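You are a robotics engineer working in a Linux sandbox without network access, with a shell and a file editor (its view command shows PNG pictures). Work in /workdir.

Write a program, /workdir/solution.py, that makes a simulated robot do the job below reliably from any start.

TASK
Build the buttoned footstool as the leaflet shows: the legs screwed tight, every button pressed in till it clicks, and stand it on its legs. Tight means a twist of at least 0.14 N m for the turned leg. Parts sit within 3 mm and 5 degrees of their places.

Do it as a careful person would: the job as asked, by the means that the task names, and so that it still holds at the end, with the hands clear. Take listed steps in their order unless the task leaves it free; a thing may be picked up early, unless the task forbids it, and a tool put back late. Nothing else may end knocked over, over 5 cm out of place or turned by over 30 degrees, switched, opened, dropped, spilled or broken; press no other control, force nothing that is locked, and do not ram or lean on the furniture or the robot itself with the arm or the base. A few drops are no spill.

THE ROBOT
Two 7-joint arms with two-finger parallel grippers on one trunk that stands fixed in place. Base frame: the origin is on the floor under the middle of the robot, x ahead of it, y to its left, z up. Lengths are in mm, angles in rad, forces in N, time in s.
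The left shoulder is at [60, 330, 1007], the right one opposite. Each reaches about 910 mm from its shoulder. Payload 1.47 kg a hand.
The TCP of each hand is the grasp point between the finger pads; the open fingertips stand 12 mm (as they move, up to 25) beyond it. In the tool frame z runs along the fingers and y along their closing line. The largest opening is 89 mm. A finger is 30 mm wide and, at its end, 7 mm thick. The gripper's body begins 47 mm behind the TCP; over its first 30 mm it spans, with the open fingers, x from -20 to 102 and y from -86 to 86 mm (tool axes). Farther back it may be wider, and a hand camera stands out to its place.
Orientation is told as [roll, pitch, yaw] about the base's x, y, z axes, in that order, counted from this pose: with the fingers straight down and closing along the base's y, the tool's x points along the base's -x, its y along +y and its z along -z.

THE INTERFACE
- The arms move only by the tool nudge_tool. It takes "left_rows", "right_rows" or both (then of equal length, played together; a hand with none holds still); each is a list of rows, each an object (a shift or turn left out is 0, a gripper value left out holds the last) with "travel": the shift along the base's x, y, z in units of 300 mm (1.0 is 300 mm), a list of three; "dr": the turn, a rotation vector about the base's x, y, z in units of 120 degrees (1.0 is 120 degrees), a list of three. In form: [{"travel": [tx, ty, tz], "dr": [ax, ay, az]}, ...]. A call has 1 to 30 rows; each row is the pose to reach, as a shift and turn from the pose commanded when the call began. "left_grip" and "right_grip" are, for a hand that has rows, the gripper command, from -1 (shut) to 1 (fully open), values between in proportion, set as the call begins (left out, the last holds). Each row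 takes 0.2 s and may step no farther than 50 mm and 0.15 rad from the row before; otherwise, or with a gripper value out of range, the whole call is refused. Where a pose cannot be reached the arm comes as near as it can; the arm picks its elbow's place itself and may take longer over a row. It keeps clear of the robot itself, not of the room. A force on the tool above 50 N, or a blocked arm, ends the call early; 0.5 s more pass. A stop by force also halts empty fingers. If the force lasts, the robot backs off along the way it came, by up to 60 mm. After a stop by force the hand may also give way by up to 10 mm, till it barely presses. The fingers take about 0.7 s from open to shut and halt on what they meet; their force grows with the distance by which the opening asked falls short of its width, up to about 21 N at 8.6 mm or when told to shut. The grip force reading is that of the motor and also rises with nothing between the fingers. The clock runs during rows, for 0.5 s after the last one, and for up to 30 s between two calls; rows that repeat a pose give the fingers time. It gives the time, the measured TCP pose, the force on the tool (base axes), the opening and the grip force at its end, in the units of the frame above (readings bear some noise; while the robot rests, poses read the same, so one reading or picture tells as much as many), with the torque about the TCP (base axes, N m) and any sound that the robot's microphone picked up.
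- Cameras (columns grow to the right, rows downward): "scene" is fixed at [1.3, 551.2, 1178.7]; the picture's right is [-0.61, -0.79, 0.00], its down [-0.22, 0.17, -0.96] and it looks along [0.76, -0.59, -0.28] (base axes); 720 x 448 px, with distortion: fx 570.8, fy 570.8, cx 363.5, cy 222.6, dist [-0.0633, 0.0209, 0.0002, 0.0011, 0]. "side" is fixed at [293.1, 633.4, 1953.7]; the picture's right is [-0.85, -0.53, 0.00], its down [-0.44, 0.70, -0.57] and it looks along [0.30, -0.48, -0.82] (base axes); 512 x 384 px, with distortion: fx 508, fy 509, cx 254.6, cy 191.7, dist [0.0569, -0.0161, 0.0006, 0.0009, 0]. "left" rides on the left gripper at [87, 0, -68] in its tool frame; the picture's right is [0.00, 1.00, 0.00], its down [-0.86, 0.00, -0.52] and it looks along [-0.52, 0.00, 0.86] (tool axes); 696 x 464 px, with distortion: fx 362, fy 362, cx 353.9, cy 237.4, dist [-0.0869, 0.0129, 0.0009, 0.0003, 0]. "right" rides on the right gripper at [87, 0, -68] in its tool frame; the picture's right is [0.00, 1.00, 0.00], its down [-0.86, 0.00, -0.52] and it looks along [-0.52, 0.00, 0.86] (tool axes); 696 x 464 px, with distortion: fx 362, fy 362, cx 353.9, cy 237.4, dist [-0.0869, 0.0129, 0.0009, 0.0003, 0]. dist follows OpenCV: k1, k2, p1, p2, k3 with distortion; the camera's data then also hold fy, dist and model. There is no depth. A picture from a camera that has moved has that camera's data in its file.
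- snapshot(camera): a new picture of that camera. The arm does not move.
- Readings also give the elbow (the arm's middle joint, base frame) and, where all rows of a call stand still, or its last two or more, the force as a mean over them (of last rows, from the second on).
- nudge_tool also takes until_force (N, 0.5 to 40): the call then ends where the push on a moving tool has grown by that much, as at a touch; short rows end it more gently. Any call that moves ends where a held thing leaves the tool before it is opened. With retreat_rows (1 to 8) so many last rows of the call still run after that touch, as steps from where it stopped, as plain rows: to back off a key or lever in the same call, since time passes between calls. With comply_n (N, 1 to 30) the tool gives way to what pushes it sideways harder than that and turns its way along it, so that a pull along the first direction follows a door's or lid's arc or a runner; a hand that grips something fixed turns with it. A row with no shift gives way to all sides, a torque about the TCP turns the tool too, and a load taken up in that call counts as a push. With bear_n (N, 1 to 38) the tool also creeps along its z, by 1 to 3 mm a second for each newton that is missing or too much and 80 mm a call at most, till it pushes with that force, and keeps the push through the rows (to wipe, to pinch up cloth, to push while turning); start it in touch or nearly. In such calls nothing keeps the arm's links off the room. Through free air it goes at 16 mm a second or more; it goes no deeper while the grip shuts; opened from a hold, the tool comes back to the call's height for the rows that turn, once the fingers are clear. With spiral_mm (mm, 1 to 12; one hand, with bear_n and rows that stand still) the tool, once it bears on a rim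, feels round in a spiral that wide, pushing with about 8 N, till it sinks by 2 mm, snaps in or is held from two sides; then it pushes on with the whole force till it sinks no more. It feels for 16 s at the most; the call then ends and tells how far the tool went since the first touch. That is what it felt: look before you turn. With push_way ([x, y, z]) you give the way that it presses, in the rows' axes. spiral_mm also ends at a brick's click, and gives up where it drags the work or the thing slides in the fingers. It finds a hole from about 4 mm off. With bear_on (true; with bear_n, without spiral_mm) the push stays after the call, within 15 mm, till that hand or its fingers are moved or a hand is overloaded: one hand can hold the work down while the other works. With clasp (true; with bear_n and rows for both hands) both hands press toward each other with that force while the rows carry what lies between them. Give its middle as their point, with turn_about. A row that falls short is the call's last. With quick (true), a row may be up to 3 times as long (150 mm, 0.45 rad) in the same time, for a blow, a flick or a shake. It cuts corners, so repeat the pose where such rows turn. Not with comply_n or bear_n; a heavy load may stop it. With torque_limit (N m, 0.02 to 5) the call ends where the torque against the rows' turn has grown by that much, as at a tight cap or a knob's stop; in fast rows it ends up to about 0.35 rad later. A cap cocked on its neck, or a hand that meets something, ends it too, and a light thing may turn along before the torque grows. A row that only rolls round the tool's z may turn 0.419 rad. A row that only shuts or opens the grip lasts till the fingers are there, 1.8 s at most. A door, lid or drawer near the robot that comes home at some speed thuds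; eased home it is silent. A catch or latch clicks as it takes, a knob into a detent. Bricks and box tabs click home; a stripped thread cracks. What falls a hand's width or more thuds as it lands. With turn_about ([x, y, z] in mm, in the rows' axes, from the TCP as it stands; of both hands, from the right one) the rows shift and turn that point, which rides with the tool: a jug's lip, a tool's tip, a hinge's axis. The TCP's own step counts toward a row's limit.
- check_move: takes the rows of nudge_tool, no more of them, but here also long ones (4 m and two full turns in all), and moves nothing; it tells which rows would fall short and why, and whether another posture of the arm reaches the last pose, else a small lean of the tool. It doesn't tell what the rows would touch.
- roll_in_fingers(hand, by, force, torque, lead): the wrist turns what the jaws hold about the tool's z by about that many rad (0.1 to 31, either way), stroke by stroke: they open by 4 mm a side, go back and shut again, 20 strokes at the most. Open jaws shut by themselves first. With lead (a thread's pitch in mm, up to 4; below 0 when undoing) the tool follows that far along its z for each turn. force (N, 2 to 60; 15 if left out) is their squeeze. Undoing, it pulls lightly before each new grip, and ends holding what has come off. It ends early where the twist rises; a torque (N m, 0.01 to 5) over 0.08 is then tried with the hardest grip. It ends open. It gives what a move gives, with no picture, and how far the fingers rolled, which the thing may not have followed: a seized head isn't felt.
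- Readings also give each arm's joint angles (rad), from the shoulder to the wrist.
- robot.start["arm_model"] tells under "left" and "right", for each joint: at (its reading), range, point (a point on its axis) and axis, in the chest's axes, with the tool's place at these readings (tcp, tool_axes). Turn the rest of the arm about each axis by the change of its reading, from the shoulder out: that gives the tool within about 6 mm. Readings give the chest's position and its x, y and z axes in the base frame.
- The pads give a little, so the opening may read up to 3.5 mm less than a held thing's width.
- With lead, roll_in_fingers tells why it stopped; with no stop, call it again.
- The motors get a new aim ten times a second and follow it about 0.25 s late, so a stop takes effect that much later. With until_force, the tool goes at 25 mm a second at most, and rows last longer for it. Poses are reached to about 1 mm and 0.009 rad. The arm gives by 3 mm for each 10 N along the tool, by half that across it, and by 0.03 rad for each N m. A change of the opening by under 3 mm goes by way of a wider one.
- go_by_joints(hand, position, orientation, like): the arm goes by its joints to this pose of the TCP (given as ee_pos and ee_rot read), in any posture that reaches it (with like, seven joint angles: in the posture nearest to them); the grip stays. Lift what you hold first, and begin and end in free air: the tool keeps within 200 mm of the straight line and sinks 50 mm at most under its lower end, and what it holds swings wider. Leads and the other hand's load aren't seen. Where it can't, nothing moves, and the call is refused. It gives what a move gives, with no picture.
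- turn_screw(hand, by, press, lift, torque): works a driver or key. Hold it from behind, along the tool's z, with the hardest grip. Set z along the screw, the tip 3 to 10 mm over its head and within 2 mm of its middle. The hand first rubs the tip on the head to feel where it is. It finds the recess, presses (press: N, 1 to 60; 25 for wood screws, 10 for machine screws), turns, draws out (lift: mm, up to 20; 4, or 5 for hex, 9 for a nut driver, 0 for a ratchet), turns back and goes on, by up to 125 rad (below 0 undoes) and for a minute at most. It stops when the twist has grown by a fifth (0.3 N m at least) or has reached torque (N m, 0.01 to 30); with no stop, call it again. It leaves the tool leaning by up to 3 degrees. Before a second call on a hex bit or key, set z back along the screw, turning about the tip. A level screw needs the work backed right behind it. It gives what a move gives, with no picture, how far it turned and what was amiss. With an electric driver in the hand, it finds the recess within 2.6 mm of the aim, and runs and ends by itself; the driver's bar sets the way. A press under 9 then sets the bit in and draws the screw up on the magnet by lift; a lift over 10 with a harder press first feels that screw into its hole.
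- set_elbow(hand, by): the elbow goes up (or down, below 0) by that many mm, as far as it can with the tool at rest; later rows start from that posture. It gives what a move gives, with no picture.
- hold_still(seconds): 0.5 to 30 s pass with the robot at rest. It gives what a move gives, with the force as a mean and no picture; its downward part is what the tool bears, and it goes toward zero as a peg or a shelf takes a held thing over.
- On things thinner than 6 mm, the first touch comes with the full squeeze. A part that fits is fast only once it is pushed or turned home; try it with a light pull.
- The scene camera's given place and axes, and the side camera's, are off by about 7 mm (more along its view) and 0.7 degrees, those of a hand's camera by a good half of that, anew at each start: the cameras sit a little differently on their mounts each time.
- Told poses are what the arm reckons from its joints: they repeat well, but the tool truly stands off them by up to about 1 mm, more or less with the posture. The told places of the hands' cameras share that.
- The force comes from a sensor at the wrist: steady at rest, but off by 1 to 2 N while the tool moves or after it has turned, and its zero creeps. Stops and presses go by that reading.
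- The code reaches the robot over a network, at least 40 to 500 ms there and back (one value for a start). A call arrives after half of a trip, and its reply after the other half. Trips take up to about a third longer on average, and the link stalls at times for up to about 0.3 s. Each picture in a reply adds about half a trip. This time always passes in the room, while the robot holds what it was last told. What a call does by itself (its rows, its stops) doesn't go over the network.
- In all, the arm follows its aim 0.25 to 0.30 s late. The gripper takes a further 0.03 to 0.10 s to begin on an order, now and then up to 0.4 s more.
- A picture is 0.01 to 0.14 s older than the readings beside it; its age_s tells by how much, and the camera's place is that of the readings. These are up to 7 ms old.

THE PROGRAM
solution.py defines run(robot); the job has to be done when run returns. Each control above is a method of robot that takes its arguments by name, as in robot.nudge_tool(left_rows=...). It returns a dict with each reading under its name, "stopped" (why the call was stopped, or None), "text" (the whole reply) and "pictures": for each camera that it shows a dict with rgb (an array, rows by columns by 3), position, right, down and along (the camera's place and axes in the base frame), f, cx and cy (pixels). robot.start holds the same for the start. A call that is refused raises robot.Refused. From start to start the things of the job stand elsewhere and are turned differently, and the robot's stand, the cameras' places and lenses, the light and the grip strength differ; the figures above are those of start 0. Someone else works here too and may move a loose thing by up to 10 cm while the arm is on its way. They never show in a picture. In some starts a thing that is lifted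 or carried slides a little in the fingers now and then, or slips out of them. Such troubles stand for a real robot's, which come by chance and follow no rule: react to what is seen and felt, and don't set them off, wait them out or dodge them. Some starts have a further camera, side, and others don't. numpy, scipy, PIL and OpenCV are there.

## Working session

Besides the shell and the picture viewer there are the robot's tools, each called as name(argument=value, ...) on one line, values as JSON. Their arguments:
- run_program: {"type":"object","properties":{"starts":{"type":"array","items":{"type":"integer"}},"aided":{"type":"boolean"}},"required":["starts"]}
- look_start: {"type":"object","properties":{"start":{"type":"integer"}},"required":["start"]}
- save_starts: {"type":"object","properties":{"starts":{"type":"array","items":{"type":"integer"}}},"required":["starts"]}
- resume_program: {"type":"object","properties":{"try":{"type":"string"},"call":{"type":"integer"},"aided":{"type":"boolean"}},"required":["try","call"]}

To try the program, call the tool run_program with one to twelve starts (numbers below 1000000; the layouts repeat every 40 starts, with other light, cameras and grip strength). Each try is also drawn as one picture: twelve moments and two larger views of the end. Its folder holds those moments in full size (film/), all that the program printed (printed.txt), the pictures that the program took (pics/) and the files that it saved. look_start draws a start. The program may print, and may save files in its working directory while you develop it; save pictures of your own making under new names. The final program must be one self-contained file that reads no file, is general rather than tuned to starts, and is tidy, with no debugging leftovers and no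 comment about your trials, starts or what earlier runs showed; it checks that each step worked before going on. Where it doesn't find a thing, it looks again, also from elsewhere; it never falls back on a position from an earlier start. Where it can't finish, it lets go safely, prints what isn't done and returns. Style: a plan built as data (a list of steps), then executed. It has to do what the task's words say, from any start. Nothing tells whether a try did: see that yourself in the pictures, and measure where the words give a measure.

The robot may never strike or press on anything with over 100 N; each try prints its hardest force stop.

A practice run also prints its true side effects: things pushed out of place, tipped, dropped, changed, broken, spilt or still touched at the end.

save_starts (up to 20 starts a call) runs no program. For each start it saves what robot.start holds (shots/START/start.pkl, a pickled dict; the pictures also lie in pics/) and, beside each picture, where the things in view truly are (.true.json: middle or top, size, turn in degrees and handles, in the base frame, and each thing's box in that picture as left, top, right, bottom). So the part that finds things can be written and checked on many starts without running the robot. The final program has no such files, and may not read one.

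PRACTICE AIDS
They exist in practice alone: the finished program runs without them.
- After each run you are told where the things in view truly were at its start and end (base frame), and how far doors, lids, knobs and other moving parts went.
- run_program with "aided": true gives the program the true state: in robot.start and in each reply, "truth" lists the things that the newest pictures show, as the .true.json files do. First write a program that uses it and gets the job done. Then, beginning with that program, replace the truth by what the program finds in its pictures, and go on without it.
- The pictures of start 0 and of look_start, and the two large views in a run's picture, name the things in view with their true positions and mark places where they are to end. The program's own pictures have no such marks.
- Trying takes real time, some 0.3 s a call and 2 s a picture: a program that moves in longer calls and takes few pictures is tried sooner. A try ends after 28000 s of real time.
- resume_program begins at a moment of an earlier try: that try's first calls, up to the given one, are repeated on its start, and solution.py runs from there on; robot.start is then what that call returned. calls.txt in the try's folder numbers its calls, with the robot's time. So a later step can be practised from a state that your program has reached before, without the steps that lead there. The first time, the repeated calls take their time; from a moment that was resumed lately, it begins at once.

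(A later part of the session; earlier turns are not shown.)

```bash
cd /workdir && sed -n 331,776p src/e_job.py
```

```text
            side.origin += socket - side.on_plane(pixel[None], socket)[0]
        elif frame is None:
            raise Trouble("the socket was not found")
        self.held = tool.inverse() @ find_held_leg(side, own, tool @ self.held, tool)

    def set_leg(self, hand):
        """Stands a leg in the free socket nearest to a hand."""
        rig = self.rig
        index = min(set(range(len(SOCKETS))) - set(self.filled),
                    key=lambda free: flat_distance(self.frame.world(SOCKETS[free]), rig.arms[hand].shoulder))
        socket = self.frame.world(SOCKETS[index])
        way = rig.bearing(RIGHT, socket)

        def stud_at(offset):
            axes = self.upright(way)
            return Pose(self.frame.world(SOCKETS[index]) + offset - axes @ self.held.world(-STUD * Z), axes)

        if self.taken is None and self.stray is None and not self.legs:
            self.take_stock()
        self.recover_leg()
        if self.taken is not None:
            way -= 40
            rig.travel(RIGHT, stud_at(110 * Z), TUCK[RIGHT])
        elif not self.legs:
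            raise Trouble("no further leg could be taken up")
        watches = [Pose(socket + 55 * Z, tool_axes(32, way - side, 0)) @ Pose([35, 0, -225]) for side in (85, 70, 55, 40)]
        rig.travel(LEFT, next((watch for watch in watches if rig.reaches(LEFT, watch)), watches[-1]))
        if self.taken is None:
            self.pick_leg(np.interp(flat_distance(socket, rig.arms[RIGHT].shoulder), [660, 730], [15, 24]))
        for offset in search_pattern(1.4):
            rig.move(RIGHT, stud_at(30 * Z), step=25, rest=1)
            self.see_held_leg(index)
            if flat_distance(socket, self.frame.world(SOCKETS[index])) > 15:
                raise Trouble("the frame is not where it was")
            if np.linalg.norm(stud_at(30 * Z).at - rig.aim[RIGHT].at) > 5:
                rig.move(RIGHT, stud_at(30 * Z), step=10, rest=1)
                self.see_held_leg(index)
            rig.move(RIGHT, stud_at(offset + 5 * Z), step=15)
            rig.shift(RIGHT, -14 * Z, step=2, until_force=2.5)
            depth = -self.frame.local((rig.pose(RIGHT) @ self.held).world(-STUD * Z))[2]
            log('peck', offset, (rig.pose(RIGHT) @ self.held).world(-STUD * Z) - self.frame.world(SOCKETS[index]))
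            if depth > 6:
                break
        else:
            raise Trouble("the stud did not find its socket")
        rig.grip(RIGHT, 46)
        self.taken, self.strokes = None, 4
        rig.shift(RIGHT, 70 * Z, step=25)
        self.see_leg(hand, index)
        self.filled.append(index)

    def see_leg(self, hand, index):
        """The pose of the leg in a socket."""
        socket, gap = self.frame.world(SOCKETS[index]), self.strokes * PITCH
        self.park(OTHER[hand])
        self.rig.travel(hand, Pose(socket + 137 * Z, tool_axes(8, self.rig.bearing(hand, socket))), TUCK[hand])
        view = self.rig.look(hand)
        self.frame = find_frame([view], self.frame, self.board.at[2]) or self.frame
        leg, share = LEG.fit([view], self.frame @ Pose(SOCKETS[index] + gap * Z), np.diag([0.5, 0.5, 4]),
                             [0.006 * gap * X, 0.006 * gap * Y])
        log('leg', self.frame.local(leg.at), leg.axes[:, 2], share)
        if share < 0.5 or flat_distance(leg.at, socket) > 15:
            raise Trouble("the leg does not stand where it should")
        return leg

    def screw_leg(self, hand):
        """Spins the last leg down with long, light strokes, then tightens it."""
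        rig = self.rig
        socket = at_height(self.see_leg(hand, self.filled[-1]).at, self.frame.at[2])
        way = rig.bearing(hand, socket)
        middle = Pose(socket + 84 * Z, tool_axes(0, way))
        rig.move(hand, middle + 30 * Z, 42)
        rig.move(hand, middle, step=15)
        spare = np.degrees(rig.reply[hand + "_joint angles"][6])
        stroke = [middle.swung(middle.at, Z, angle + spare) for angle in np.linspace(160, -160, 15)]
        wind_up = [middle.swung(middle.at, Z, angle) for angle in np.linspace(0, 160 + spare, 10)[1:]]
        while self.strokes:
            self.strokes -= 1
            rig.follow({hand: wind_up})
            rig.grip(hand, KNOB - 4, rest=1)
            rig.follow({hand: stroke[1:]})
            rig.grip(hand, 38, rest=0)
            wind_up = stroke[-2::-1]
            if not self.strokes:
                rig.follow({hand: wind_up[:9]})
        reply = rig.call("roll_in_fingers", hand=hand, by=20, force=15, torque=TIGHT, lead=PITCH)
        rig.aim[hand] = rig.pose(hand)
        rig.grip(hand, 50, rest=0)
        rig.move(hand, Pose(socket + 135 * Z, turn(turn(Z, way) @ Y, -8) @ rig.aim[hand].axes), step=25)
        if "torque asked" not in (reply["stopped"] or ""):
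            raise Trouble("the leg did not come tight")
        if self.see_leg(hand, self.filled[-1]).at[2] - socket[2] > 3:
            raise Trouble("the leg's collar does not sit on the frame")

    def turn_frame(self, quarters):
        """Slides the frame round by its left rail, to so many quarter turns from how it lay at first."""
        rig = self.rig
        self.quarters = quarters
        self.park(RIGHT)
        self.see_frame(self.viewpoints(LEFT, self.frame.at))
        for _ in range(3):
            rail = self.rail_toward(turn(Z, -20) @ Y)
            lean = np.interp(flat_distance(rail, rig.arms[LEFT].shoulder), [760, 850], [12, 35])
            pinch = self.frame.inverse() @ Pose(rail - (18 - lean / 4) * Z,
                                                tool_axes(lean, heading(rail - self.frame.at) - 90)).back(24)
            corners = np.vstack([FRAME_CORNERS, pinch.world([[x, y, 0] for x in (20, -20) for y in (34, -34)])])
            goal = self.settled(Pose([self.board.at[0], 5, 0], turn(Z, 90 * quarters - 90) @ self.board.axes), corners, 0)
            angle = np.degrees(self.frame.turn_to(goal)[2])
            if abs(angle) < 4 and flat_distance(self.frame.at, goal.at) < (20 if quarters else 50):
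                return
            rig.travel(LEFT, self.frame @ pinch + [-30, 0, 130])
            rig.move(LEFT, self.frame @ pinch + 35 * Z, 34)
            rig.move(LEFT, self.frame @ pinch, step=15)
            rig.grip(LEFT, SHUT)
            if abs(rig.width(LEFT) - RAIL) > 4:
                raise Trouble("the fingers missed the rail")
            first, self.frame = self.frame, self.frame.toward(goal, 0.5)
            path = [self.settled(first.swung(first.at, Z, share * angle) + share ** 3 * (goal.at - first.at), corners, 1.5)
                    for share in np.linspace(0, 1, 29)]
            rig.follow({LEFT: [pose @ pinch for pose in path + [goal]]})
            rig.grip(LEFT, 32)
            self.frame = goal
            rig.shift(LEFT, 30 * Z)
            rig.shift(LEFT, [-40, 15, 100])
            self.see_frame(self.viewpoints(LEFT, self.frame.at))
        raise Trouble("the frame did not come to its place")

    # ---- turning the stool over

    def tumble(self, grips, angle, place):
        """Both hands roll the stool toward the robot, close above the board."""
        middle = self.frame.world([0, 0, -THICKNESS / 2])
        slide = self.board.world([*place, 0]) - middle
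        path = [self.settled(self.frame.swung(middle, self.frame.axes[:, 0], -angle * share) + share * slide, STOOL_CORNERS, 4)
                for share in np.linspace(0, 1, 29)]
        path.append(self.settled(path[-1], STOOL_CORNERS, 0))
        self.rig.follow({hand: [pose @ grip for pose in path] for hand, grip in grips.items()})
        self.frame = path[-1]

    def tip_on_side(self):
        """Takes the two far legs and lays the stool on its long side."""
        rig = self.rig
        self.park(LEFT)
        grips = {hand: Pose(SOCKETS[0] * [side, -1, 0] + 76 * Z, tool_axes(50, -90 - side * 70, 0)).back(6)
                 for hand, side in SIDE.items()}
        for hand in (RIGHT, LEFT):
            rig.travel(hand, (self.frame @ grips[hand]).back(60) + 70 * Z, TUCK[hand])
        rig.move_both({hand: (self.frame @ grip).back(55) for hand, grip in grips.items()}, 55)
        rig.move_both({hand: self.frame @ grip for hand, grip in grips.items()}, step=15)
        rig.grip(SIDE, SHUT)
        if any(abs(rig.width(hand) - KNOB) > 5 for hand in SIDE):
            raise Trouble("the fingers missed a leg")
        self.tumble(grips, 90, (self.bounds[0] + 110, self.board.local(self.frame.at)[1]))

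    def stand_up(self):
        """One hand after the other changes over to a short rail; then they set the stool on its legs."""
        rig = self.rig
        grips = {hand: Pose([side * (HALF_LENGTH - 3), 0, -THICKNESS / 2], turn(X, 90) @ tool_axes(45, 90 + side * 90, 0))
                 for hand, side in SIDE.items()}
        for hand, grip in grips.items():
            if rig.holds(hand):
                rig.grip(hand, 55)
                rig.move(hand, rig.aim[hand].back(60), step=20)
                seen, share = STOOL.fit([rig.look(hand)], self.frame, np.diag([4, 4, 1]), 0.02 * np.eye(3), reach=8)
                log('side', seen.at, seen.at - self.frame.at, np.degrees(self.frame.turn_to(seen)), share)
                if share < 0.6 or flat_distance(seen.at, self.frame.at) > 9:
                    raise Trouble("the stool does not lie where it should")
                rig.shift(hand, 90 * Z)
            rig.travel(hand, (self.frame @ grip).back(70) + [-50, 0, 90], TUCK[hand])
            rig.move(hand, (self.frame @ grip).back(60), 66)
            rig.move(hand, self.frame @ grip, step=15)
            rig.grip(hand, SHUT)
            if abs(rig.width(hand) - THICKNESS) > 5:
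                raise Trouble("the fingers missed the rail")
        self.tumble(grips, np.degrees(np.arccos(-self.frame.axes[2, 2])), (self.bounds[0] + 108, self.bounds[2] - 222))
        rig.grip(SIDE, 54)
        rig.move_both({hand: rig.aim[hand].back(46).dipped(16) + 3 * Z for hand in SIDE}, step=12)
        rig.move_both({hand: rig.aim[hand] + 120 * Z for hand in SIDE})

    def turn_over(self):
        if self.frame.axes[2, 2] > 0.7:
            self.tip_on_side()
        if self.frame.axes[2, 2] > -0.7:
            self.stand_up()
        self.park(LEFT)
        self.see_frame(self.viewpoints(RIGHT, self.seat().at))
        if self.frame.axes[2, 2] > 0:
            raise Trouble("the stool does not stand on its legs")

    # ---- the pad

    def seat(self):
        """Where the pad belongs in the upright stool, its toe to the right."""
        return same_way(self.frame @ Pose((RECESS - THICKNESS - PAD_THICKNESS) * Z, turn(X, 180)), Pose(Z, turn(Z, -90)))

    def level_pad(self):
        """Notes that the pad lies flat in the recess. If it is off by more than its play, the stool has moved."""
        seat = self.seat()
        self.pad = same_way(Pose(at_height(self.pad.at, seat.at[2]), turn(Z, heading(self.pad.axes[:, 0]))), seat)
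        if flat_distance(self.pad.world(HOLES), seat.world(HOLES)).max() > 3:
            self.frame = self.pad @ seat.inverse() @ self.frame
        self.padded = True

    def pick_pad(self):
        """Hooks a finger under the pad's near end, raises that end, takes a deeper hold and lifts."""
        rig = self.rig
        floor = self.board.at[2]
        self.pad = same_way(self.pad, self.board)
        self.see_pad(self.viewpoints(LEFT, self.pad.at))
        heel, way = self.pad.world(HEEL), heading(self.pad.axes[:, 0])
        ahead = turn(Z, way) @ X
        log('pad', self.pad.at, way, heel)
        if heel[2] - floor < 8:
            raise Trouble("no finger fits under the pad")
        start = under(heel - 10 * ahead, way, 52, 80, 9)
        rig.travel(LEFT, start + 90 * Z, -0.3)
        rig.move(LEFT, start + 6 * Z, 80, step=20, rest=1)
        rig.shift(LEFT, -9 * Z, step=1, until_force=2)
        log('board touch', rig.pose(LEFT).at - start.at)
        rig.move(LEFT, Pose(at_height(start.at, rig.pose(LEFT).at[2] + 0.8) + 12 * ahead, start.axes), step=2)
        toe = at_height(self.pad.world(TOE), floor)
        heels = [sloped(toe + (2 + slope / 13) * ahead, way, slope).world(HEEL)
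                 for slope in np.linspace(1 + np.degrees((heel[2] - floor) / PAD_LENGTH), 52, 25)]
        rig.follow({LEFT: [under(heel, way, 52, 80, 9) for heel in heels]})
        rig.move(LEFT, under(heels[-1], way, 52, 80, 28), step=3)
        for width in (68, 56, 44):
            rig.move(LEFT, under(heels[-1], way, 52, width, 28), width)
        rig.move(LEFT, under(heels[-1], way, 52, PAD_THICKNESS, 28), SHUT, rest=2)
        if abs(rig.width(LEFT) - PAD_THICKNESS) > 5:
            raise Trouble("the fingers do not hold the pad")
        rig.shift(LEFT, 150 * Z, step=10)
        return under(HEEL, 0, 0, PAD_THICKNESS, 26).inverse()

    def see_held_pad(self, held):
        """The pad's pose in the left hand, as the right hand's camera sees it."""
        view, tool = self.rig.look(RIGHT), self.rig.pose(LEFT)
        pad = fit_marks(view, tool @ held, EYELETS, search=18, free=True)
        if pad is None:
            raise Trouble("the pad was not found in the hand")
        log('pad in hand', (tool @ held).local(pad.at), np.degrees((tool @ held).turn_to(pad)))
        self.pad = pad
        return tool.inverse() @ pad

    def lay_pad(self):
        """Puts one corner of the toe into the recess, then the other, and lets the heel down from a finger."""
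        rig = self.rig
        watch = tool_axes(25, 60)
        rig.travel(RIGHT, Pose(self.seat().at - watch @ [-10, 0, 190], watch))
        held = self.pick_pad()
        self.see_frame([rig.look(RIGHT)])
        seat, pad = self.seat(), rig.aim[LEFT] @ held
        way = heading(seat.axes[:, 0])
        over = sloped(seat.world(TOE + [-10, 0, 35]), way, 14)
        rows = np.linspace([*pad.at[:2], heading(pad.axes[:, 0]), 52], [*over.at[:2], way, 14], 31)[1:]
        rig.follow({LEFT: [Pose(at_height(row, pose.at[2]), pose.axes) @ held.inverse()
                           for row in rows for pose in [sloped(over.world(TOE), *row[2:])]]})

        def tucked(aside, height, roll):
            pose = sloped(seat.world(TOE + [-9, aside, height]), way, 14)
            return pose.swung(pose.world(TOE - PAD_WIDTH / 2 * Y), pose.axes[:, 0], roll) @ held.inverse()

        for _ in range(3):
            held = self.see_held_pad(held)
            stages = [(5, 24, 7), (5, 4, 7), (-2.8, 4, 7), (-2.8, 4, 0), (-1, 3, 0)]
            rig.move(LEFT, tucked(*stages[0]), step=8)
            rig.follow({LEFT: [tucked(*row) for pair in zip(stages, stages[1:]) for row in np.linspace(*pair, 8)[1:]]})
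            held = self.see_held_pad(held)
            log('toe', seat.local(self.pad.world(TOE)) - TOE, np.degrees(seat.turn_to(self.pad)))
            if all(seat.local(self.pad.world(TOE + side * PAD_WIDTH / 2 * Y))[2] - TOE[2] < RECESS - 5 for side in (1, -1)):
                break
            rig.move(LEFT, tucked(0, 35, 0), step=8)
        rig.move(LEFT, sloped(seat.world(TOE - 4 * X), way, 7.5) @ held.inverse(), step=3)
        rig.shift(LEFT, 6.5 * seat.axes[:, 0], step=0.8, until_force=2)
        heel = (rig.pose(LEFT) @ held).world(HEEL)
        overlap = tip_length(PAD_THICKNESS) - held.world(HEEL)[2]
        log('overlap', overlap, seat.local(heel))
        for width in (46, 56, 66, 76):
            rig.move(LEFT, under(heel, way, 7.5, width, overlap), width)
        rig.follow({LEFT: [under(heel, way, slope, 76, overlap) for slope in np.linspace(7.5, 40, 9)]
                    + [under(heel - 5 * share * Z, way, 40 + 12 * share, 76, overlap - share * (overlap + 8))
                       for share in np.linspace(0, 1, 16)]})
        rig.move(LEFT, rig.aim[LEFT].back(40) + 30 * Z, step=15)

    def push_pad(self, extra):
        """Shut fingers push on the pad's side, where it stands farthest out of the recess."""
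        rig = self.rig
        seat = same_way(self.seat(), self.pad)
        half = np.array([PAD_LENGTH, PAD_WIDTH, 0]) / 2

        def excess(spot, out):
            low = spot - PAD_THICKNESS * Z
            return (seat.local(self.pad.world(low)) - low) @ out

        spots = [(half * (out + share * np.cross(Z, out)), out, abs(share)) for out in (X, Y, -X, -Y) for share in (0, 0.6, -0.6)]
        spot, out, _ = max(spots, key=lambda choice: excess(*choice[:2]) - 2.5 * choice[2])
        edge, inward = self.pad.world(spot), -unit(at_height(self.pad.axes @ out, 0))
        hand = min(SIDE, key=lambda side: flat_distance(edge, rig.arms[side].shoulder))
        lean = np.interp(flat_distance(edge, rig.arms[hand].shoulder), [660, 830], [6, 38])
        axes = tool_axes(lean, rig.bearing(hand, edge))
        tool = poke(edge - 11 * Z, axes)
        tips = tool.world([[x, y, tip_length(SHUT) - z] for x in range(-15, 16, 2) for y in (7, -7) for z in range(12)])
        tool += -((tips[tips[:, 2] < edge[2]] - edge) @ inward).max() * inward
        log('push', hand, spot, excess(spot, out))
        self.park(OTHER[hand])
        rig.travel(hand, tool + (60 * Z - 8 * inward))
        rig.move(hand, tool + -8 * inward, SHUT, step=15, rest=1)
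        rig.move(hand, tool + (min(excess(spot, out), 40) + extra) * inward, step=1.5, until_force=6)
        rig.shift(hand, -6 * inward, step=3)
        rig.shift(hand, 60 * Z, 50)

    def fit_pad(self):
        """Lays the pad in and sees that it lies flat; while it rests on the rim, a fingertip pushes it home."""
        if self.pad.at[2] < self.seat().at[2] - RECESS:
            self.lay_pad()
        for attempt in range(10):
            self.park(LEFT)
            seat = self.seat()
            self.see_pad(self.viewpoints(RIGHT, seat.at))
            log('laid', seat.local(self.pad.at), np.degrees(seat.turn_to(self.pad)))
            if self.pad.at[2] < seat.at[2] - RECESS:
                break
            if self.pad.at[2] < seat.at[2] + RECESS / 2 and self.pad.axes[2, 2] > np.cos(np.radians(1.3)):
                self.level_pad()
                return
            self.push_pad(1.5 + attempt / 3)
        raise Trouble("the pad does not lie flat in the frame")

    # ---- buttons

    def button_attitude(self, point):
        """The lean and way with which the right hand works at a point of the pad."""
        reach = flat_distance(point, self.rig.arms[RIGHT].shoulder)
        return np.interp(reach, [710, 800], [17, 29]), self.rig.bearing(RIGHT, point) - 18

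    def pick_button(self, lean):
        """Draws the next button from the rack."""
        rig = self.rig
        if not self.buttons:
            raise Trouble("no further button was found")
        self.buttons.sort(key=lambda button: button[1])
        top = self.buttons[-1]
        axes = tool_axes(lean, heading(self.board.axes[:, 0]), 0)
        rig.travel(RIGHT, Pose(top + [-15, 0, 175], axes))
        rig.move(RIGHT, Pose(top + 25 * Z, axes).back(18), 38, rest=1)
        head, share = HEAD.fit([rig.look(RIGHT)], Pose(top), np.diag([3, 3, 0.2]))
        log('head', head.at - top, share)
        if share < 0.5:
            raise Trouble("the button is not where it was")
        rig.move(RIGHT, Pose(head.at - 6.5 * Z, axes).back(18), step=10)
        self.take(head, HEAD_WIDTH)
        self.buttons.pop()
        rig.follow({RIGHT: [rig.aim[RIGHT] + rise * Z for rise in (6, 14, 24, 36, 60, 90, 120, 150, 175)]})

    def set_button(self, index):
        """Threads the next button into an eyelet, and on into the frame's hole below it."""
        rig = self.rig
        eyelet = self.pad.world(HOLES[index])
        lean, way = self.button_attitude(eyelet)
        self.park(LEFT)
        if self.taken is None:
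            self.pick_button(lean)
        else:
            rig.travel(RIGHT, self.taken + 180 * Z)
        tip, axes = self.held.world(-BUTTON_LENGTH * Z), self.upright(way)
        rig.clicked = False
        for count, offset in enumerate(search_pattern(2)):
            rig.move(RIGHT, Pose(eyelet + (18 + count % 2 * 8) * Z - axes @ tip, axes), step=30, rest=1)
            view, tool = rig.look(RIGHT), rig.pose(RIGHT)
            pixel = view.disc(eyelet, self.pad.axes, 5.5, 8)
            if pixel is None:
                if count:
                    raise Trouble("the eyelet is not where it was")
                continue
            log('tip', find_stem_tip(view, tool.world(tip)) - tool.world(tip))
            eyelet, tip = view.on_plane(pixel[None], eyelet)[0], tool.local(find_stem_tip(view, tool.world(tip)))
            log('eyelet', eyelet - self.seat().world(HOLES[index]))
            rig.move(RIGHT, Pose(eyelet + offset + 5 * Z - axes @ tip, axes), step=15)
            rig.shift(RIGHT, -16 * Z, step=2, until_force=4)
            depth = eyelet[2] - rig.pose(RIGHT).world(tip)[2]
            log('peck', offset, rig.pose(RIGHT).world(tip) - eyelet)
            if depth > 6:
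                break
            tip = tip + min(depth, 0) * Z @ axes
        else:
            raise Trouble("the stem did not find its eyelet")
        waist = self.held.at + 0.4 * (tip - self.held.at)
        rig.move(RIGHT, Pose(self.seat().world(HOLES[index] - 3 * Z) - axes @ waist, axes), step=3, until_force=7)
        log('in', rig.pose(RIGHT).world(tip) - eyelet)
        rig.grip(RIGHT, 34, rest=1)
        self.taken = None
        rig.shift(RIGHT, 30 * Z)

    def head_offsets(self, view, indices):
        """For those of the buttons that show in a picture, how far each stands from its hole in the frame."""
        offsets = {}
        for index in indices:
            top = self.seat().world(HOLES[index] + (HEAD_HEIGHT + 1) * Z)
            head, share = HEAD.fit([view], Pose(top), np.diag([2, 2, 1]))
            log('loose', head.at - top, share)
            if share > 0.6 and flat_distance(head.at, top) < 7:
                offsets[index] = at_height(head.at - top, 0)
        return offsets

    def centre_button(self, index, extra):
        """Shifts the pad within its play, so that a loose button comes over its hole."""
        for view in self.viewpoints(RIGHT, self.seat().at):
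            loose, fast = self.head_offsets(view, [index]), self.head_offsets(view, self.fastened)
            if loose:
                self.pad = self.seat() + loose[index]
                self.frame += sum(fast.values()) / max(len(fast), 1)
                self.push_pad(extra)
                self.pad = self.seat()
                self.park(LEFT)
                return
        raise Trouble("the button is not where it was")

    def press_button(self, index):
        """Presses on a button's head till it clicks."""
        rig = self.rig
        for attempt in range(4):
            if attempt:
                self.centre_button(index, 0.7 * (attempt - 1))
            top = self.seat().world(HOLES[index] + HEAD_HEIGHT * Z)
            touch = poke(top, tool_axes(*self.button_attitude(top), 0))
            if np.linalg.norm(rig.aim[RIGHT].turn_to(touch)) > 0.2:
                rig.travel(RIGHT, touch + 80 * Z)
            rig.move(RIGHT, touch + 10 * Z, SHUT, rest=1)
            rig.shift(RIGHT, -20 * Z, step=1.5, until_force=10)
            log('pressed', rig.pose(RIGHT).at - touch.at, int(rig.clicked))
            rig.move(RIGHT, touch + 50 * Z, 38)
            if rig.clicked:
                self.fastened.append(index)
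                return
        raise Trouble("the button did not click")

    def inspect(self):
        """Sees that all the heads sit in their places, and takes the hands away."""
        unseen = set(self.fastened)
        for view in self.viewpoints(RIGHT, self.seat().at):
            unseen -= set(self.head_offsets(view, unseen))
            if not unseen:
                self.park(RIGHT)
                return
        raise Trouble("not all the buttons sit in their places")
```

```bash
cd /workdir && cat src/f_plan.py dev/hook.py dev/env.py dev/x5.py dev/lg.sh; ls runs | tail -30; df -h /workdir | tail -1; nproc
```

```text
# ---------------------------------------------------------------- the plan

ATTEMPTS = 5
BUTTON_ORDER = {"middle left": 2, "middle": 0, "middle right": 1,
                "far left": 5, "far right": 3, "near left": 6, "near right": 4}

PLAN = [
    ("find the parts", Job.survey, ()),
    ("set the first leg in", Job.set_leg, (RIGHT,)),
    ("screw the first leg tight", Job.screw_leg, (RIGHT,)),
    ("slide the frame a quarter round", Job.turn_frame, (1,)),
    ("set the second leg in", Job.set_leg, (RIGHT,)),
    ("screw the second leg tight", Job.screw_leg, (RIGHT,)),
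    ("slide the frame another quarter round", Job.turn_frame, (2,)),
    ("set the third leg in", Job.set_leg, (LEFT,)),
    ("screw the third leg tight", Job.screw_leg, (LEFT,)),
    ("set the fourth leg in", Job.set_leg, (RIGHT,)),
    ("screw the fourth leg tight", Job.screw_leg, (RIGHT,)),
    ("stand the stool on its legs", Job.turn_over, ()),
    ("lay the pad in", Job.fit_pad, ()),
    *[(f"{verb} the {place} button in", step, (index,)) for place, index in BUTTON_ORDER.items()
      for verb, step in (("set", Job.set_button), ("press", Job.press_button))],
    ("look the stool over", Job.inspect, ()),
]


def carry_out(job, name, step, arguments):
    """Does one step, after trouble with a fresh look at everything. Tells whether it worked."""
    for attempt in range(ATTEMPTS):
        try:
            if attempt:
                job.let_go(keep=True)
                job.take_stock()
            step(job, *arguments)
            return True
        except Trouble as trouble:
            print(f"Trouble with '{name}': {trouble}")
    return False


def run(robot):
    job = Job(robot)
    steps = list(PLAN)
    while steps and carry_out(job, *steps[0]):
        steps.pop(0)
    if not steps:
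        print("The footstool is built and stands on its legs.")
        return
    try:
        job.let_go()
    except Trouble as trouble:
        print(f"Trouble with letting go: {trouble}")
    print("Not done: " + "; ".join(name for name, *_ in steps))


# ======== dev hook
import pickle as _pk, traceback as _tb, time as _tm
np.set_printoptions(precision=2, suppress=True, linewidth=200)
_N = [_BASE]; _TR = {}
def log(*a):
    with open('log.txt', 'a') as f: print('   #', *[round(float(x), 2) if isinstance(x, float) else x for x in a], file=f)
_call = Rig.call
def _logged(self, name, **kw):
    try: o = _call(self, name, **kw)
    except Trouble as e:
        log('REFUSED', e); raise
    _N[0] += 1
    with open('log.txt', 'a') as f:
        if name == 'snapshot':
            print(_N[0], 'snap', kw['camera'], file=f)
            _pk.dump({'pic': o['pictures'][kw['camera']], 'cam': kw['camera'], 'truth': o.get('truth'), 'mounts': self.mounts, 'tints': self.tints, 'read': {k: v for k, v in self.reply.items() if k != 'pictures'}}, open('v%03d.pkl' % _N[0], 'wb'))
            for t in o.get('truth') or []:
                k = (t['name'], tuple(t['centre']), t['yaw'], t['tilt'])
                if k not in _TR and 'board' not in t['name'] and 'leaflet' not in t['name']:
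                    _TR[k] = 1; print('      TRUE', *k, t['foot_top_z'], file=f)
        elif 'left_ee_pos' in o:
            hs = [h for h in SIDE if h + '_rows' in kw or kw.get('hand') == h] or list(SIDE)
            for h in hs:
                print(_N[0], name[:5], h[0].upper(), 't', o['t'], o[h + '_ee_pos'], 'F', o[h + '_force'], 'T', o[h + '_wrist_torque'], 'w', o[h + '_width'], 'g', o[h + '_grip_force'], 'q', np.round(o[h + '_joint angles'], 1).tolist(), 'ey', round(o[h + '_elbow'][1]), file=f)
            ex = [l for l in o['text'].split('\n') if not l.startswith(('left_', 'right_', 't:', 'chest', 'pictures', 'truth', 'left joints allow', 'right joints allow'))]
            if ex: print('      !', ' | '.join(ex).replace("the force on the tool changed by as much as was asked; the commanded pose now lies on the row's line, as far along as the tool got", 'touch')[:500], file=f)
        else: print(_N[0], name, o['text'][:300].replace('\n', ' | '), file=f)
    return o
Rig.call = _logged
_init = Job.__init__
def _init2(self, robot):
    st = _pk.loads(_STATE) if _STATE else None
    if st:
        for k, v in st['start'].items(): robot.start[k] = v
    _init(self, robot)
    for t in robot.start.get('truth') or []: _TR[(t['name'], tuple(t['centre']), t['yaw'], t['tilt'])] = 1
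    if st:
        self.__dict__.update(_un(st['job'])); self.rig.mounts = st['mounts']; self.rig.tints = st.get('tints', self.rig.tints); self.rig.aim = _un(st['aim'])
Job.__init__ = _init2
def _en(v):
    if isinstance(v, Pose): return ('POSE', v.at.tolist(), v.axes.tolist())
    if isinstance(v, dict): return {k: _en(x) for k, x in v.items()}
    if isinstance(v, (list, tuple)): return type(v)(_en(x) for x in v)
    return v
def _un(v):
    if isinstance(v, tuple) and len(v) == 3 and isinstance(v[0], str) and v[0] == 'POSE': return Pose(v[1], v[2])
    if isinstance(v, dict): return {k: _un(x) for k, x in v.items()}
    if isinstance(v, (list, tuple)): return type(v)(_un(x) for x in v)
    return v
def _dump(job, i):
    _pk.dump({'call': _N[0], 'job': _en({k: v for k, v in job.__dict__.items() if k != 'rig'}), 'mounts': job.rig.mounts, 'tints': job.rig.tints, 'aim': _en(job.rig.aim),
              'start': {k: job.rig.robot.start[k] for k in ('arm_model', 'chest position', 'chest axes')}}, open('state_%d.pkl' % i, 'wb'))
def _wrap(i, name, step):
    def go(job, *a):
        log('=== STEP', i, name, 'call', _N[0], 't', job.rig.reply['t'], 'cpu %.0f' % _tm.process_time())
        try: r = step(job, *a)
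        except Exception as e:
            log('TROUBLE', repr(e), _tb.format_exc() if not isinstance(e, Trouble) else [f.name for f in _tb.extract_tb(e.__traceback__)]); raise
        _dump(job, i + 1)
        return r
    return go
PLAN = [(s[0], _wrap(i, s[0], s[1]), *s[2:]) for i, s in enumerate(PLAN)][_FIRST:_LAST]

_run = run
def run(robot):
    try: _run(robot)
    except Exception as e:
        log('CRASH', _tb.format_exc()); print('CRASH', repr(e)[:200])
import glob,pickle,time,sys
for _f in sorted(glob.glob('/workdir/src/*.py')): exec(compile(open(_f).read(),_f,'exec'))
np.set_printoptions(precision=2,suppress=True,linewidth=200)
log=print
def loadv(f,mount=None):
    d=pickle.load(open(f,'rb')); cam=d.get('cam') or ('left' if 'left' in f else 'right')
    v=View(d['pic'],cam,mount if mount is not None else d.get('mounts',{}).get(cam,np.zeros(6)),d.get('tints',{}).get(cam,0.2)); v.truth=d['truth']; v.read=r=d['read']; v.cam=cam
    if cam in SIDE:
        v.tool=Pose(r[cam+'_ee_pos'],Rot.from_euler('xyz',r[cam+'_ee_rot']).as_matrix()@DOWN); v.hide_fingers(v.tool,r[cam+'_width'])
    return v
_s=pickle.load(open('/workdir/shots/0/start.pkl','rb'))
ARMS={h:Arm(_s['arm_model'][h],Pose(_s['chest position'])) for h in SIDE}
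def track(hand,q,path):
    A=ARMS[hand]; out=[]
    for g in path:
        for _ in range(12):
            t,j=A.forward(q); e=np.r_[g.at-t.at,200*t.turn_to(g)]
            if np.linalg.norm(e)<0.2: break
            J=np.array([ (lambda u: np.r_[u.at-t.at,200*t.turn_to(u)]/1e-4)(A.forward(q+1e-4*np.eye(7)[i])[0]) for i in range(7)]).T
            d=J.T@np.linalg.solve(J@J.T+25*np.eye(6),e); q=q+d*min(1,0.2/np.abs(d).max())
        out.append((q,j,np.linalg.norm(e)))
    return out
def crop(v,pts,zoom=4,pad=15,size=None,gain=1.0):
    pts=np.reshape(pts,(-1,2)); c=(pts.min(0)+pts.max(0))/2; r=size or int((pts.max(0)-pts.min(0)).max()/2+pad)
    M=np.array([[zoom,0,zoom*(r-c[0])],[0,zoom,zoom*(r-c[1])]],float)
    im=cv2.warpAffine(np.clip(v.rgb[...,::-1]*gain,0,255).astype(np.uint8),M,(2*r*zoom,2*r*zoom),flags=cv2.INTER_CUBIC)
    for p in pts: cv2.circle(im,tuple(np.round(M@np.r_[p,1]).astype(int)),1,(0,255,255),-1)
    return im
def _un(v):
    if isinstance(v, tuple) and len(v) == 3 and isinstance(v[0], str) and v[0] == 'POSE': return Pose(v[1], v[2])
    if isinstance(v, dict): return {k: _un(x) for k, x in v.items()}
    if isinstance(v, (list, tuple)): return type(v)(_un(x) for x in v)
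    return v
def state(run,i): return _un(pickle.load(open(f'runs/{run}/state_{i}.pkl','rb')))
def before(run,key):
    out=[]
    for l in open(f'runs/{run}/log.txt'):
        if ' snap ' in l and l[0].isdigit(): last=f'runs/{run}/v{int(l.split()[0]):03d}.pkl'
        if l.startswith('   # '+key): out.append(last)
    return out
def true(v,name): return [np.array(x['centre']) for x in v.truth if name in x['name']]
def tourviews(run,k=0):
    last=before(run,'stock')[k]; fs=sorted(glob.glob(f'runs/{run}/v*.pkl')); i=fs.index(last); return [loadv(f) for f in fs[i-9:i+1]]
class Mock(Rig):
    def __init__(self):
        self.arms=ARMS; self.aim={h:Pose(REST[h],tool_axes(0,0,SIDE[h]*150)) for h in SIDE}; self.w=dict.fromkeys(SIDE,50)
    def pose(self,h): return self.aim[h]
    def width(self,h): return max(self.w[h],26)
    def holds(self,h): return self.w[h]==0
    def travel(self,h,g,swivel=0):
        q=self.arms[h].posture(g,swivel)
        if q is None: raise Trouble('reach')
        if np.linalg.norm(g.at-REST[h])>5: print('      travel',h,g.at.round(),q)
        self.aim[h]=g
    def follow(self,paths,widths=None,**k):
        for h,p in paths.items():
            self.aim[h]=p[-1]
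            if widths and widths.get(h) is not None: self.w[h]=widths[h]
def mockjob(run,step):
    job=Job.__new__(Job); job.__dict__.update(state(run,step)['job']); job.rig=Mock(); s1=state(run,1)['job']
    if 'room' in job.__dict__: job.bounds=job.__dict__.pop('room')
    job.fixtures=[(job.board + -9 * Z, 999, 999), (job.board @ Pose(142 * X), 170, 355),(job.board + 30 * Z, 15, 195), (Pose(np.mean(s1['legs'], axis=0), job.board.axes), 68, 63),*[(s1['pad'] @ Pose([x, 0, -PAD_THICKNESS]), 8, 60) for x in (70, -70)]]
    job.rack=list(s1['legs']); job.balked=[]; job.__dict__.setdefault('stray',None)
    return job
_pick = Job.pick_leg
def _pick2(job, lean):
    _pick(job, lean); rig = job.rig
    rng = np.random.default_rng(int(job.frame.at[0] * 100) + len(job.filled))
    hand = LEFT if len(job.filled) == 2 else RIGHT
    index = min(set(range(4)) - set(job.filled), key=lambda f: flat_distance(job.frame.world(SOCKETS[f]), rig.arms[hand].shoulder))
    first = rig.aim[RIGHT]; last = Pose(at_height(job.frame.world(SOCKETS[index]), first.at[2]), first.axes)
    s = rng.uniform(0.0, 0.8)
    rig.move(RIGHT, first.toward(last, s), step=25)
    rig.move(RIGHT, first.toward(last, s + 0.2), 40, step=rng.uniform(8, 25))
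    raise Trouble("forced drop")
Job.pick_leg = _pick2
#!/bin/bash
# lg.sh RUN from to
awk "/$2/,/$3/" runs/$1/log.txt | sed -E 's/ T \[[^]]*\]//; s/ q \[[^]]*\] ey -?[0-9]+//; s/\.0([,)])/\1/g; s/  +/ /g' | cut -c1-140
022_start45
022_start49
022_start50
022_start51
023_start41
023_start42
023_start45
023_start49
023_start50
023_start51
024_start41
024_start42
024_start45
024_start49
024_start50
024_start52
025_start52
026_start52
027_start43
027_start44
027_start46
027_start47
027_start48
027_start50
027_start51
027_start52
027_start53
027_start54
027_start58
027_start59
/dev/vda        252G  7.0G   75G   9% /
2
```

```bash
cd /workdir && dev/lg.sh 027_start46 'STEP 12' 'TROUBLE' | head -90; ls runs/027_start46 | head -20; ls runs/027_start46/film
```

```text
 # === STEP 12 lay the pad in call 295 t 569.7 cpu 15
296 go_by R t 571.7 [659.9, -115.5, 1098.2] F [-0.1, 0.3, -0.3] w 54.7 g 0.0
297 go_by L t 573.6 [687.5, 250.2, 983.1] F [-0.8, 0.7, 0.1] w 53.6 g 0.1
298 snap left
 # pad [743.48 243.27 817.59] -1.57 [623.44 246.71 781.87]
299 go_by L t 575.7 [673, 257.8, 939.5] F [-0.8, 0.5, -0.3] w 53.6 g 0.1
300 go_by L t 577.6 [641.1, 246, 901.0] F [-0.5, 0.4, -0.1] w 53.6 g 0.0
301 nudge L t 579.6 [641.4, 246.5, 816.9] F [-0.5, 1, 0.0] w 79.6 g 0.0
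302 nudge L t 581.9 [641.5, 246.6, 810.1] F [0.1, 0.1, -0.1] w 79.6 g 0.0
 ! stopped in row 9 (left hand): touch
 # board touch [-0. 0.39 -0.81]
303 nudge L t 583.8 [653.1, 245.5, 810.7] F [-0.2, 0.1, -0.6] w 79.6 g 0.0
304 nudge L t 589.4 [749.6, 243, 987.0] F [-0.2, 0.4, -0.2] w 79.6 g 0.4
305 nudge L t 591.4 [761.4, 242.5, 972.6] F [-0.1, 0.2, -0.1] w 79.6 g 0.1
306 nudge L t 592.2 [754.5, 242.7, 971.0] F [0.1, 0, -0.8] w 68.1 g 0.2
307 nudge L t 593.5 [748.1, 243, 969.8] F [-0.1, 0.2, -0.3] w 55.9 g 0.2
308 nudge L t 594.8 [742.8, 243.5, 967.4] F [0.2, -0.2, -0.5] w 43.9 g 0.1
309 nudge L t 596.0 [739.1, 243.1, 966.2] F [0.7, 0.5, 1.0] w 36.1 g 28.2
310 nudge L t 599.6 [738.5, 243.3, 1115.9] F [0.2, 0, -1.8] w 37.5 g 27.6
311 snap right
 TRUE stool pad (805, 241, 1000) -2.0 62 [885, 1115.0]
 TRUE covered button (569, 155, 794) -92.0 3 [768, 820.0]
 TRUE covered button (568, 99, 794) -92.0 3 [768, 820.0]
 TRUE covered button (566, 43, 794) -92.0 3 [768, 820.0]
 TRUE covered button (565, -13, 794) -92.0 3 [768, 820.0]
 TRUE covered button (564, -69, 794) -92.0 3 [768, 820.0]
 TRUE covered button (561, -181, 794) -92.0 3 [768, 820.0]
 # frame [695.35 -54.19 859.5 ] moved [ 0.09 -0.4 0. ] [-0. -0. -0.08]
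312 nudge L t 606.3 [698, 61, 996.1] F [0.4, 0.3, -1.2] w 36.3 g 28.1
313 snap right
 TRUE footstool frame (679, -80, 879) 86.0 0 [859, 899.0]
 TRUE stool pad (714, -67, 959) -81.0 16 [904, 1013.0]
 TRUE turned leg (734, -186, 821) -112.0 0 [769, 874.0]
 TRUE turned leg (611, -178, 821) -149.0 0 [769, 874.0]
 TRUE turned leg (747, 18, 821) -130.0 0 [769, 874.0]
 TRUE turned leg (623, 26, 821) 75.0 0 [769, 874.0]
 # TROUBLE Trouble('the pad was not found in the hand') ['go', 'fit_pad', 'lay_pad', 'see_held_pad']
 # === STEP 12 lay the pad in call 342 t 646.9 cpu 31
343 go_by R t 664.0 [642.8, -76.6, 1090.0] F [-0.1, 0.2, 0.2] w 54.7 g 0.0
344 snap right
 # laid [-80.39 -29.92 15.2 ] [ 0.46 0.28 18.48]
 # push left [-120. 48. -0.] 89.67
345 go_by R t 665.7 [470.1, -270.2, 1059.7] F [0.2, 0.2, -0.7] w 54.7 g 0.1
346 go_by L t 667.3 [680.6, 179.6, 1012.9] F [-0.4, -0.5, -0.5] w 50.4 g 0.2
347 nudge L t 668.9 [679.6, 180.6, 953.2] F [-0.5, -0.1, -0.2] w 0.0 g 22.4
348 nudge L t 675.5 [693.7, 137.5, 953.6] F [-0.4, 0.8, 0.5] w 0.0 g 22.3
349 nudge L t 676.6 [694.2, 133.5, 953.2] F [0, 0.5, 0.1] w 0.0 g 23.3
350 nudge L t 677.6 [692.5, 138.9, 953.1] F [-0.2, -0.1, 0.1] w 0.0 g 22.6
351 nudge L t 678.6 [692.8, 139.3, 1012.8] F [0.1, 0, -0.3] w 50.4 g 0.0
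352 go_by L t 681.2 [469.9, 379.4, 1060.2] F [0.1, 0.1, 0.1] w 50.4 g 0.0
353 go_by R t 682.7 [643.5, -77.4, 1089.9] F [0.1, 0, 0.0] w 54.7 g 0.0
354 snap right
 TRUE stool pad (666, -4, 917) -84.0 0 [899, 935.0]
 # laid [-49.2 -30.82 15.76] [0.54 0.04 7.48]
 # push left [-120. 48. -0.] 54.76
355 go_by R t 684.4 [470, -270.2, 1060.0] F [0.1, 0.8, -0.5] w 54.7 g 0.1
356 go_by L t 686.2 [707.4, 141.6, 1013.5] F [0.3, -0.3, -0.3] w 50.4 g 0.0
357 nudge L t 688.6 [707.4, 143.2, 954.5] F [-0.2, 0, 0.2] w 0.0 g 23.0
358 nudge L t 695.1 [712.1, 99.2, 954.1] F [-0.1, 0.9, 0.6] w 0.0 g 21.9
359 nudge L t 696.5 [712.4, 93.2, 954.7] F [0.3, 0.5, 0.1] w 0.0 g 22.6
360 nudge L t 697.7 [712, 99.7, 954.2] F [-0.1, 0.1, -0.1] w 0.0 g 22.9
361 nudge L t 698.8 [712.2, 99.4, 1013.7] F [-0.3, 0.1, 0.2] w 49.9 g 0.0
362 go_by L t 700.8 [469.9, 380, 1060.2] F [0, 0.2, 0.3] w 49.9 g 0.0
363 go_by R t 702.3 [643.2, -75.8, 1090.2] F [0.2, 0.5, 0.2] w 54.7 g 0.0
364 snap right
 TRUE stool pad (662, -38, 917) -92.0 0 [899, 935.0]
 # laid [-16.06 -33.89 15.45] [ 0.7 -0.28 -0.44]
 # push right [ 0. -80. 0.] 33.71
365 go_by R t 703.7 [555.3, -28.6, 1011.9] F [0.2, 0.3, -0.2] w 54.7 g 0.1
366 nudge R t 705.2 [555.3, -28.1, 952.1] F [0.3, 0.3, -0.2] w 0.0 g 22.4
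367 nudge R t 711.8 [598.1, -27.1, 951.6] F [-3.8, 2.6, -0.6] w 0.0 g 22.7
368 nudge R t 712.8 [593.7, -28.9, 951.4] F [-1.2, 1.1, -0.7] w 0.0 g 22.5
369 nudge R t 713.8 [593.2, -29.8, 1011.2] F [-0.7, 0, -0.4] w 49.9 g 0.0
370 go_by R t 715.1 [643, -77.1, 1090.0] F [-0.5, -0.3, 0.4] w 49.9 g 0.1
371 snap right
 TRUE footstool frame (686, -77, 879) 83.0 0 [859, 899.0]
 TRUE stool pad (689, -58, 911) -97.0 4 [885, 936.0]
 TRUE turned leg (736, -186, 821) -115.0 0 [769, 874.0]
 TRUE turned leg (612, -171, 821) -152.0 0 [769, 874.0]
 TRUE turned leg (759, 17, 821) -133.0 0 [769, 874.0]
 TRUE turned leg (636, 31, 821) 72.0 0 [769, 874.0]
 TRUE covered button (567, 43, 794) -92.0 3 [768, 820.0]
 # laid [ 6.6 -7. 8.99] [ 3.97 -0.13 -5.35]
 # push right [ 72. -80. 0.] 13.22
372 go_by R t 716.4 [574.4, -114.6, 1000.6] F [-0.3, 0, -0.6] w 49.9 g 0.2
373 nudge R t 718.0 [574.6, -114.2, 941.2] F [-0.7, 0, 0.0] w 0.0 g 20.9
374 nudge R t 721.8 [596.5, -117.1, 941.1] F [-3.8, -1.7, 1.5] w 0.0 g 21.0
375 nudge R t 723.0 [592.3, -116, 941.2] F [0.7, -0.3, 0.2] w 0.0 g 20.6
376 nudge R t 724.1 [592, -116.1, 1001.6] F [0.6, 0, 0.0] w 49.7 g 0.1
377 go_by R t 725.3 [643, -76.2, 1090.9] F [0.4, -0.3, -0.2] w 49.7 g 0.1
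calls.txt
film
film.png
log.txt
pics
printed.txt
solution.py
state_1.pkl
state_10.pkl
state_11.pkl
state_12.pkl
state_2.pkl
state_3.pkl
state_4.pkl
state_5.pkl
state_6.pkl
state_7.pkl
state_8.pkl
state_9.pkl
v003.pkl
00_0s.png
01_40s.png
02_89s.png
03_144s.png
04_209s.png
05_297s.png
06_460s.png
07_639s.png
08_790s.png
09_942s.png
10_1161s.png
11_1335s.png
```

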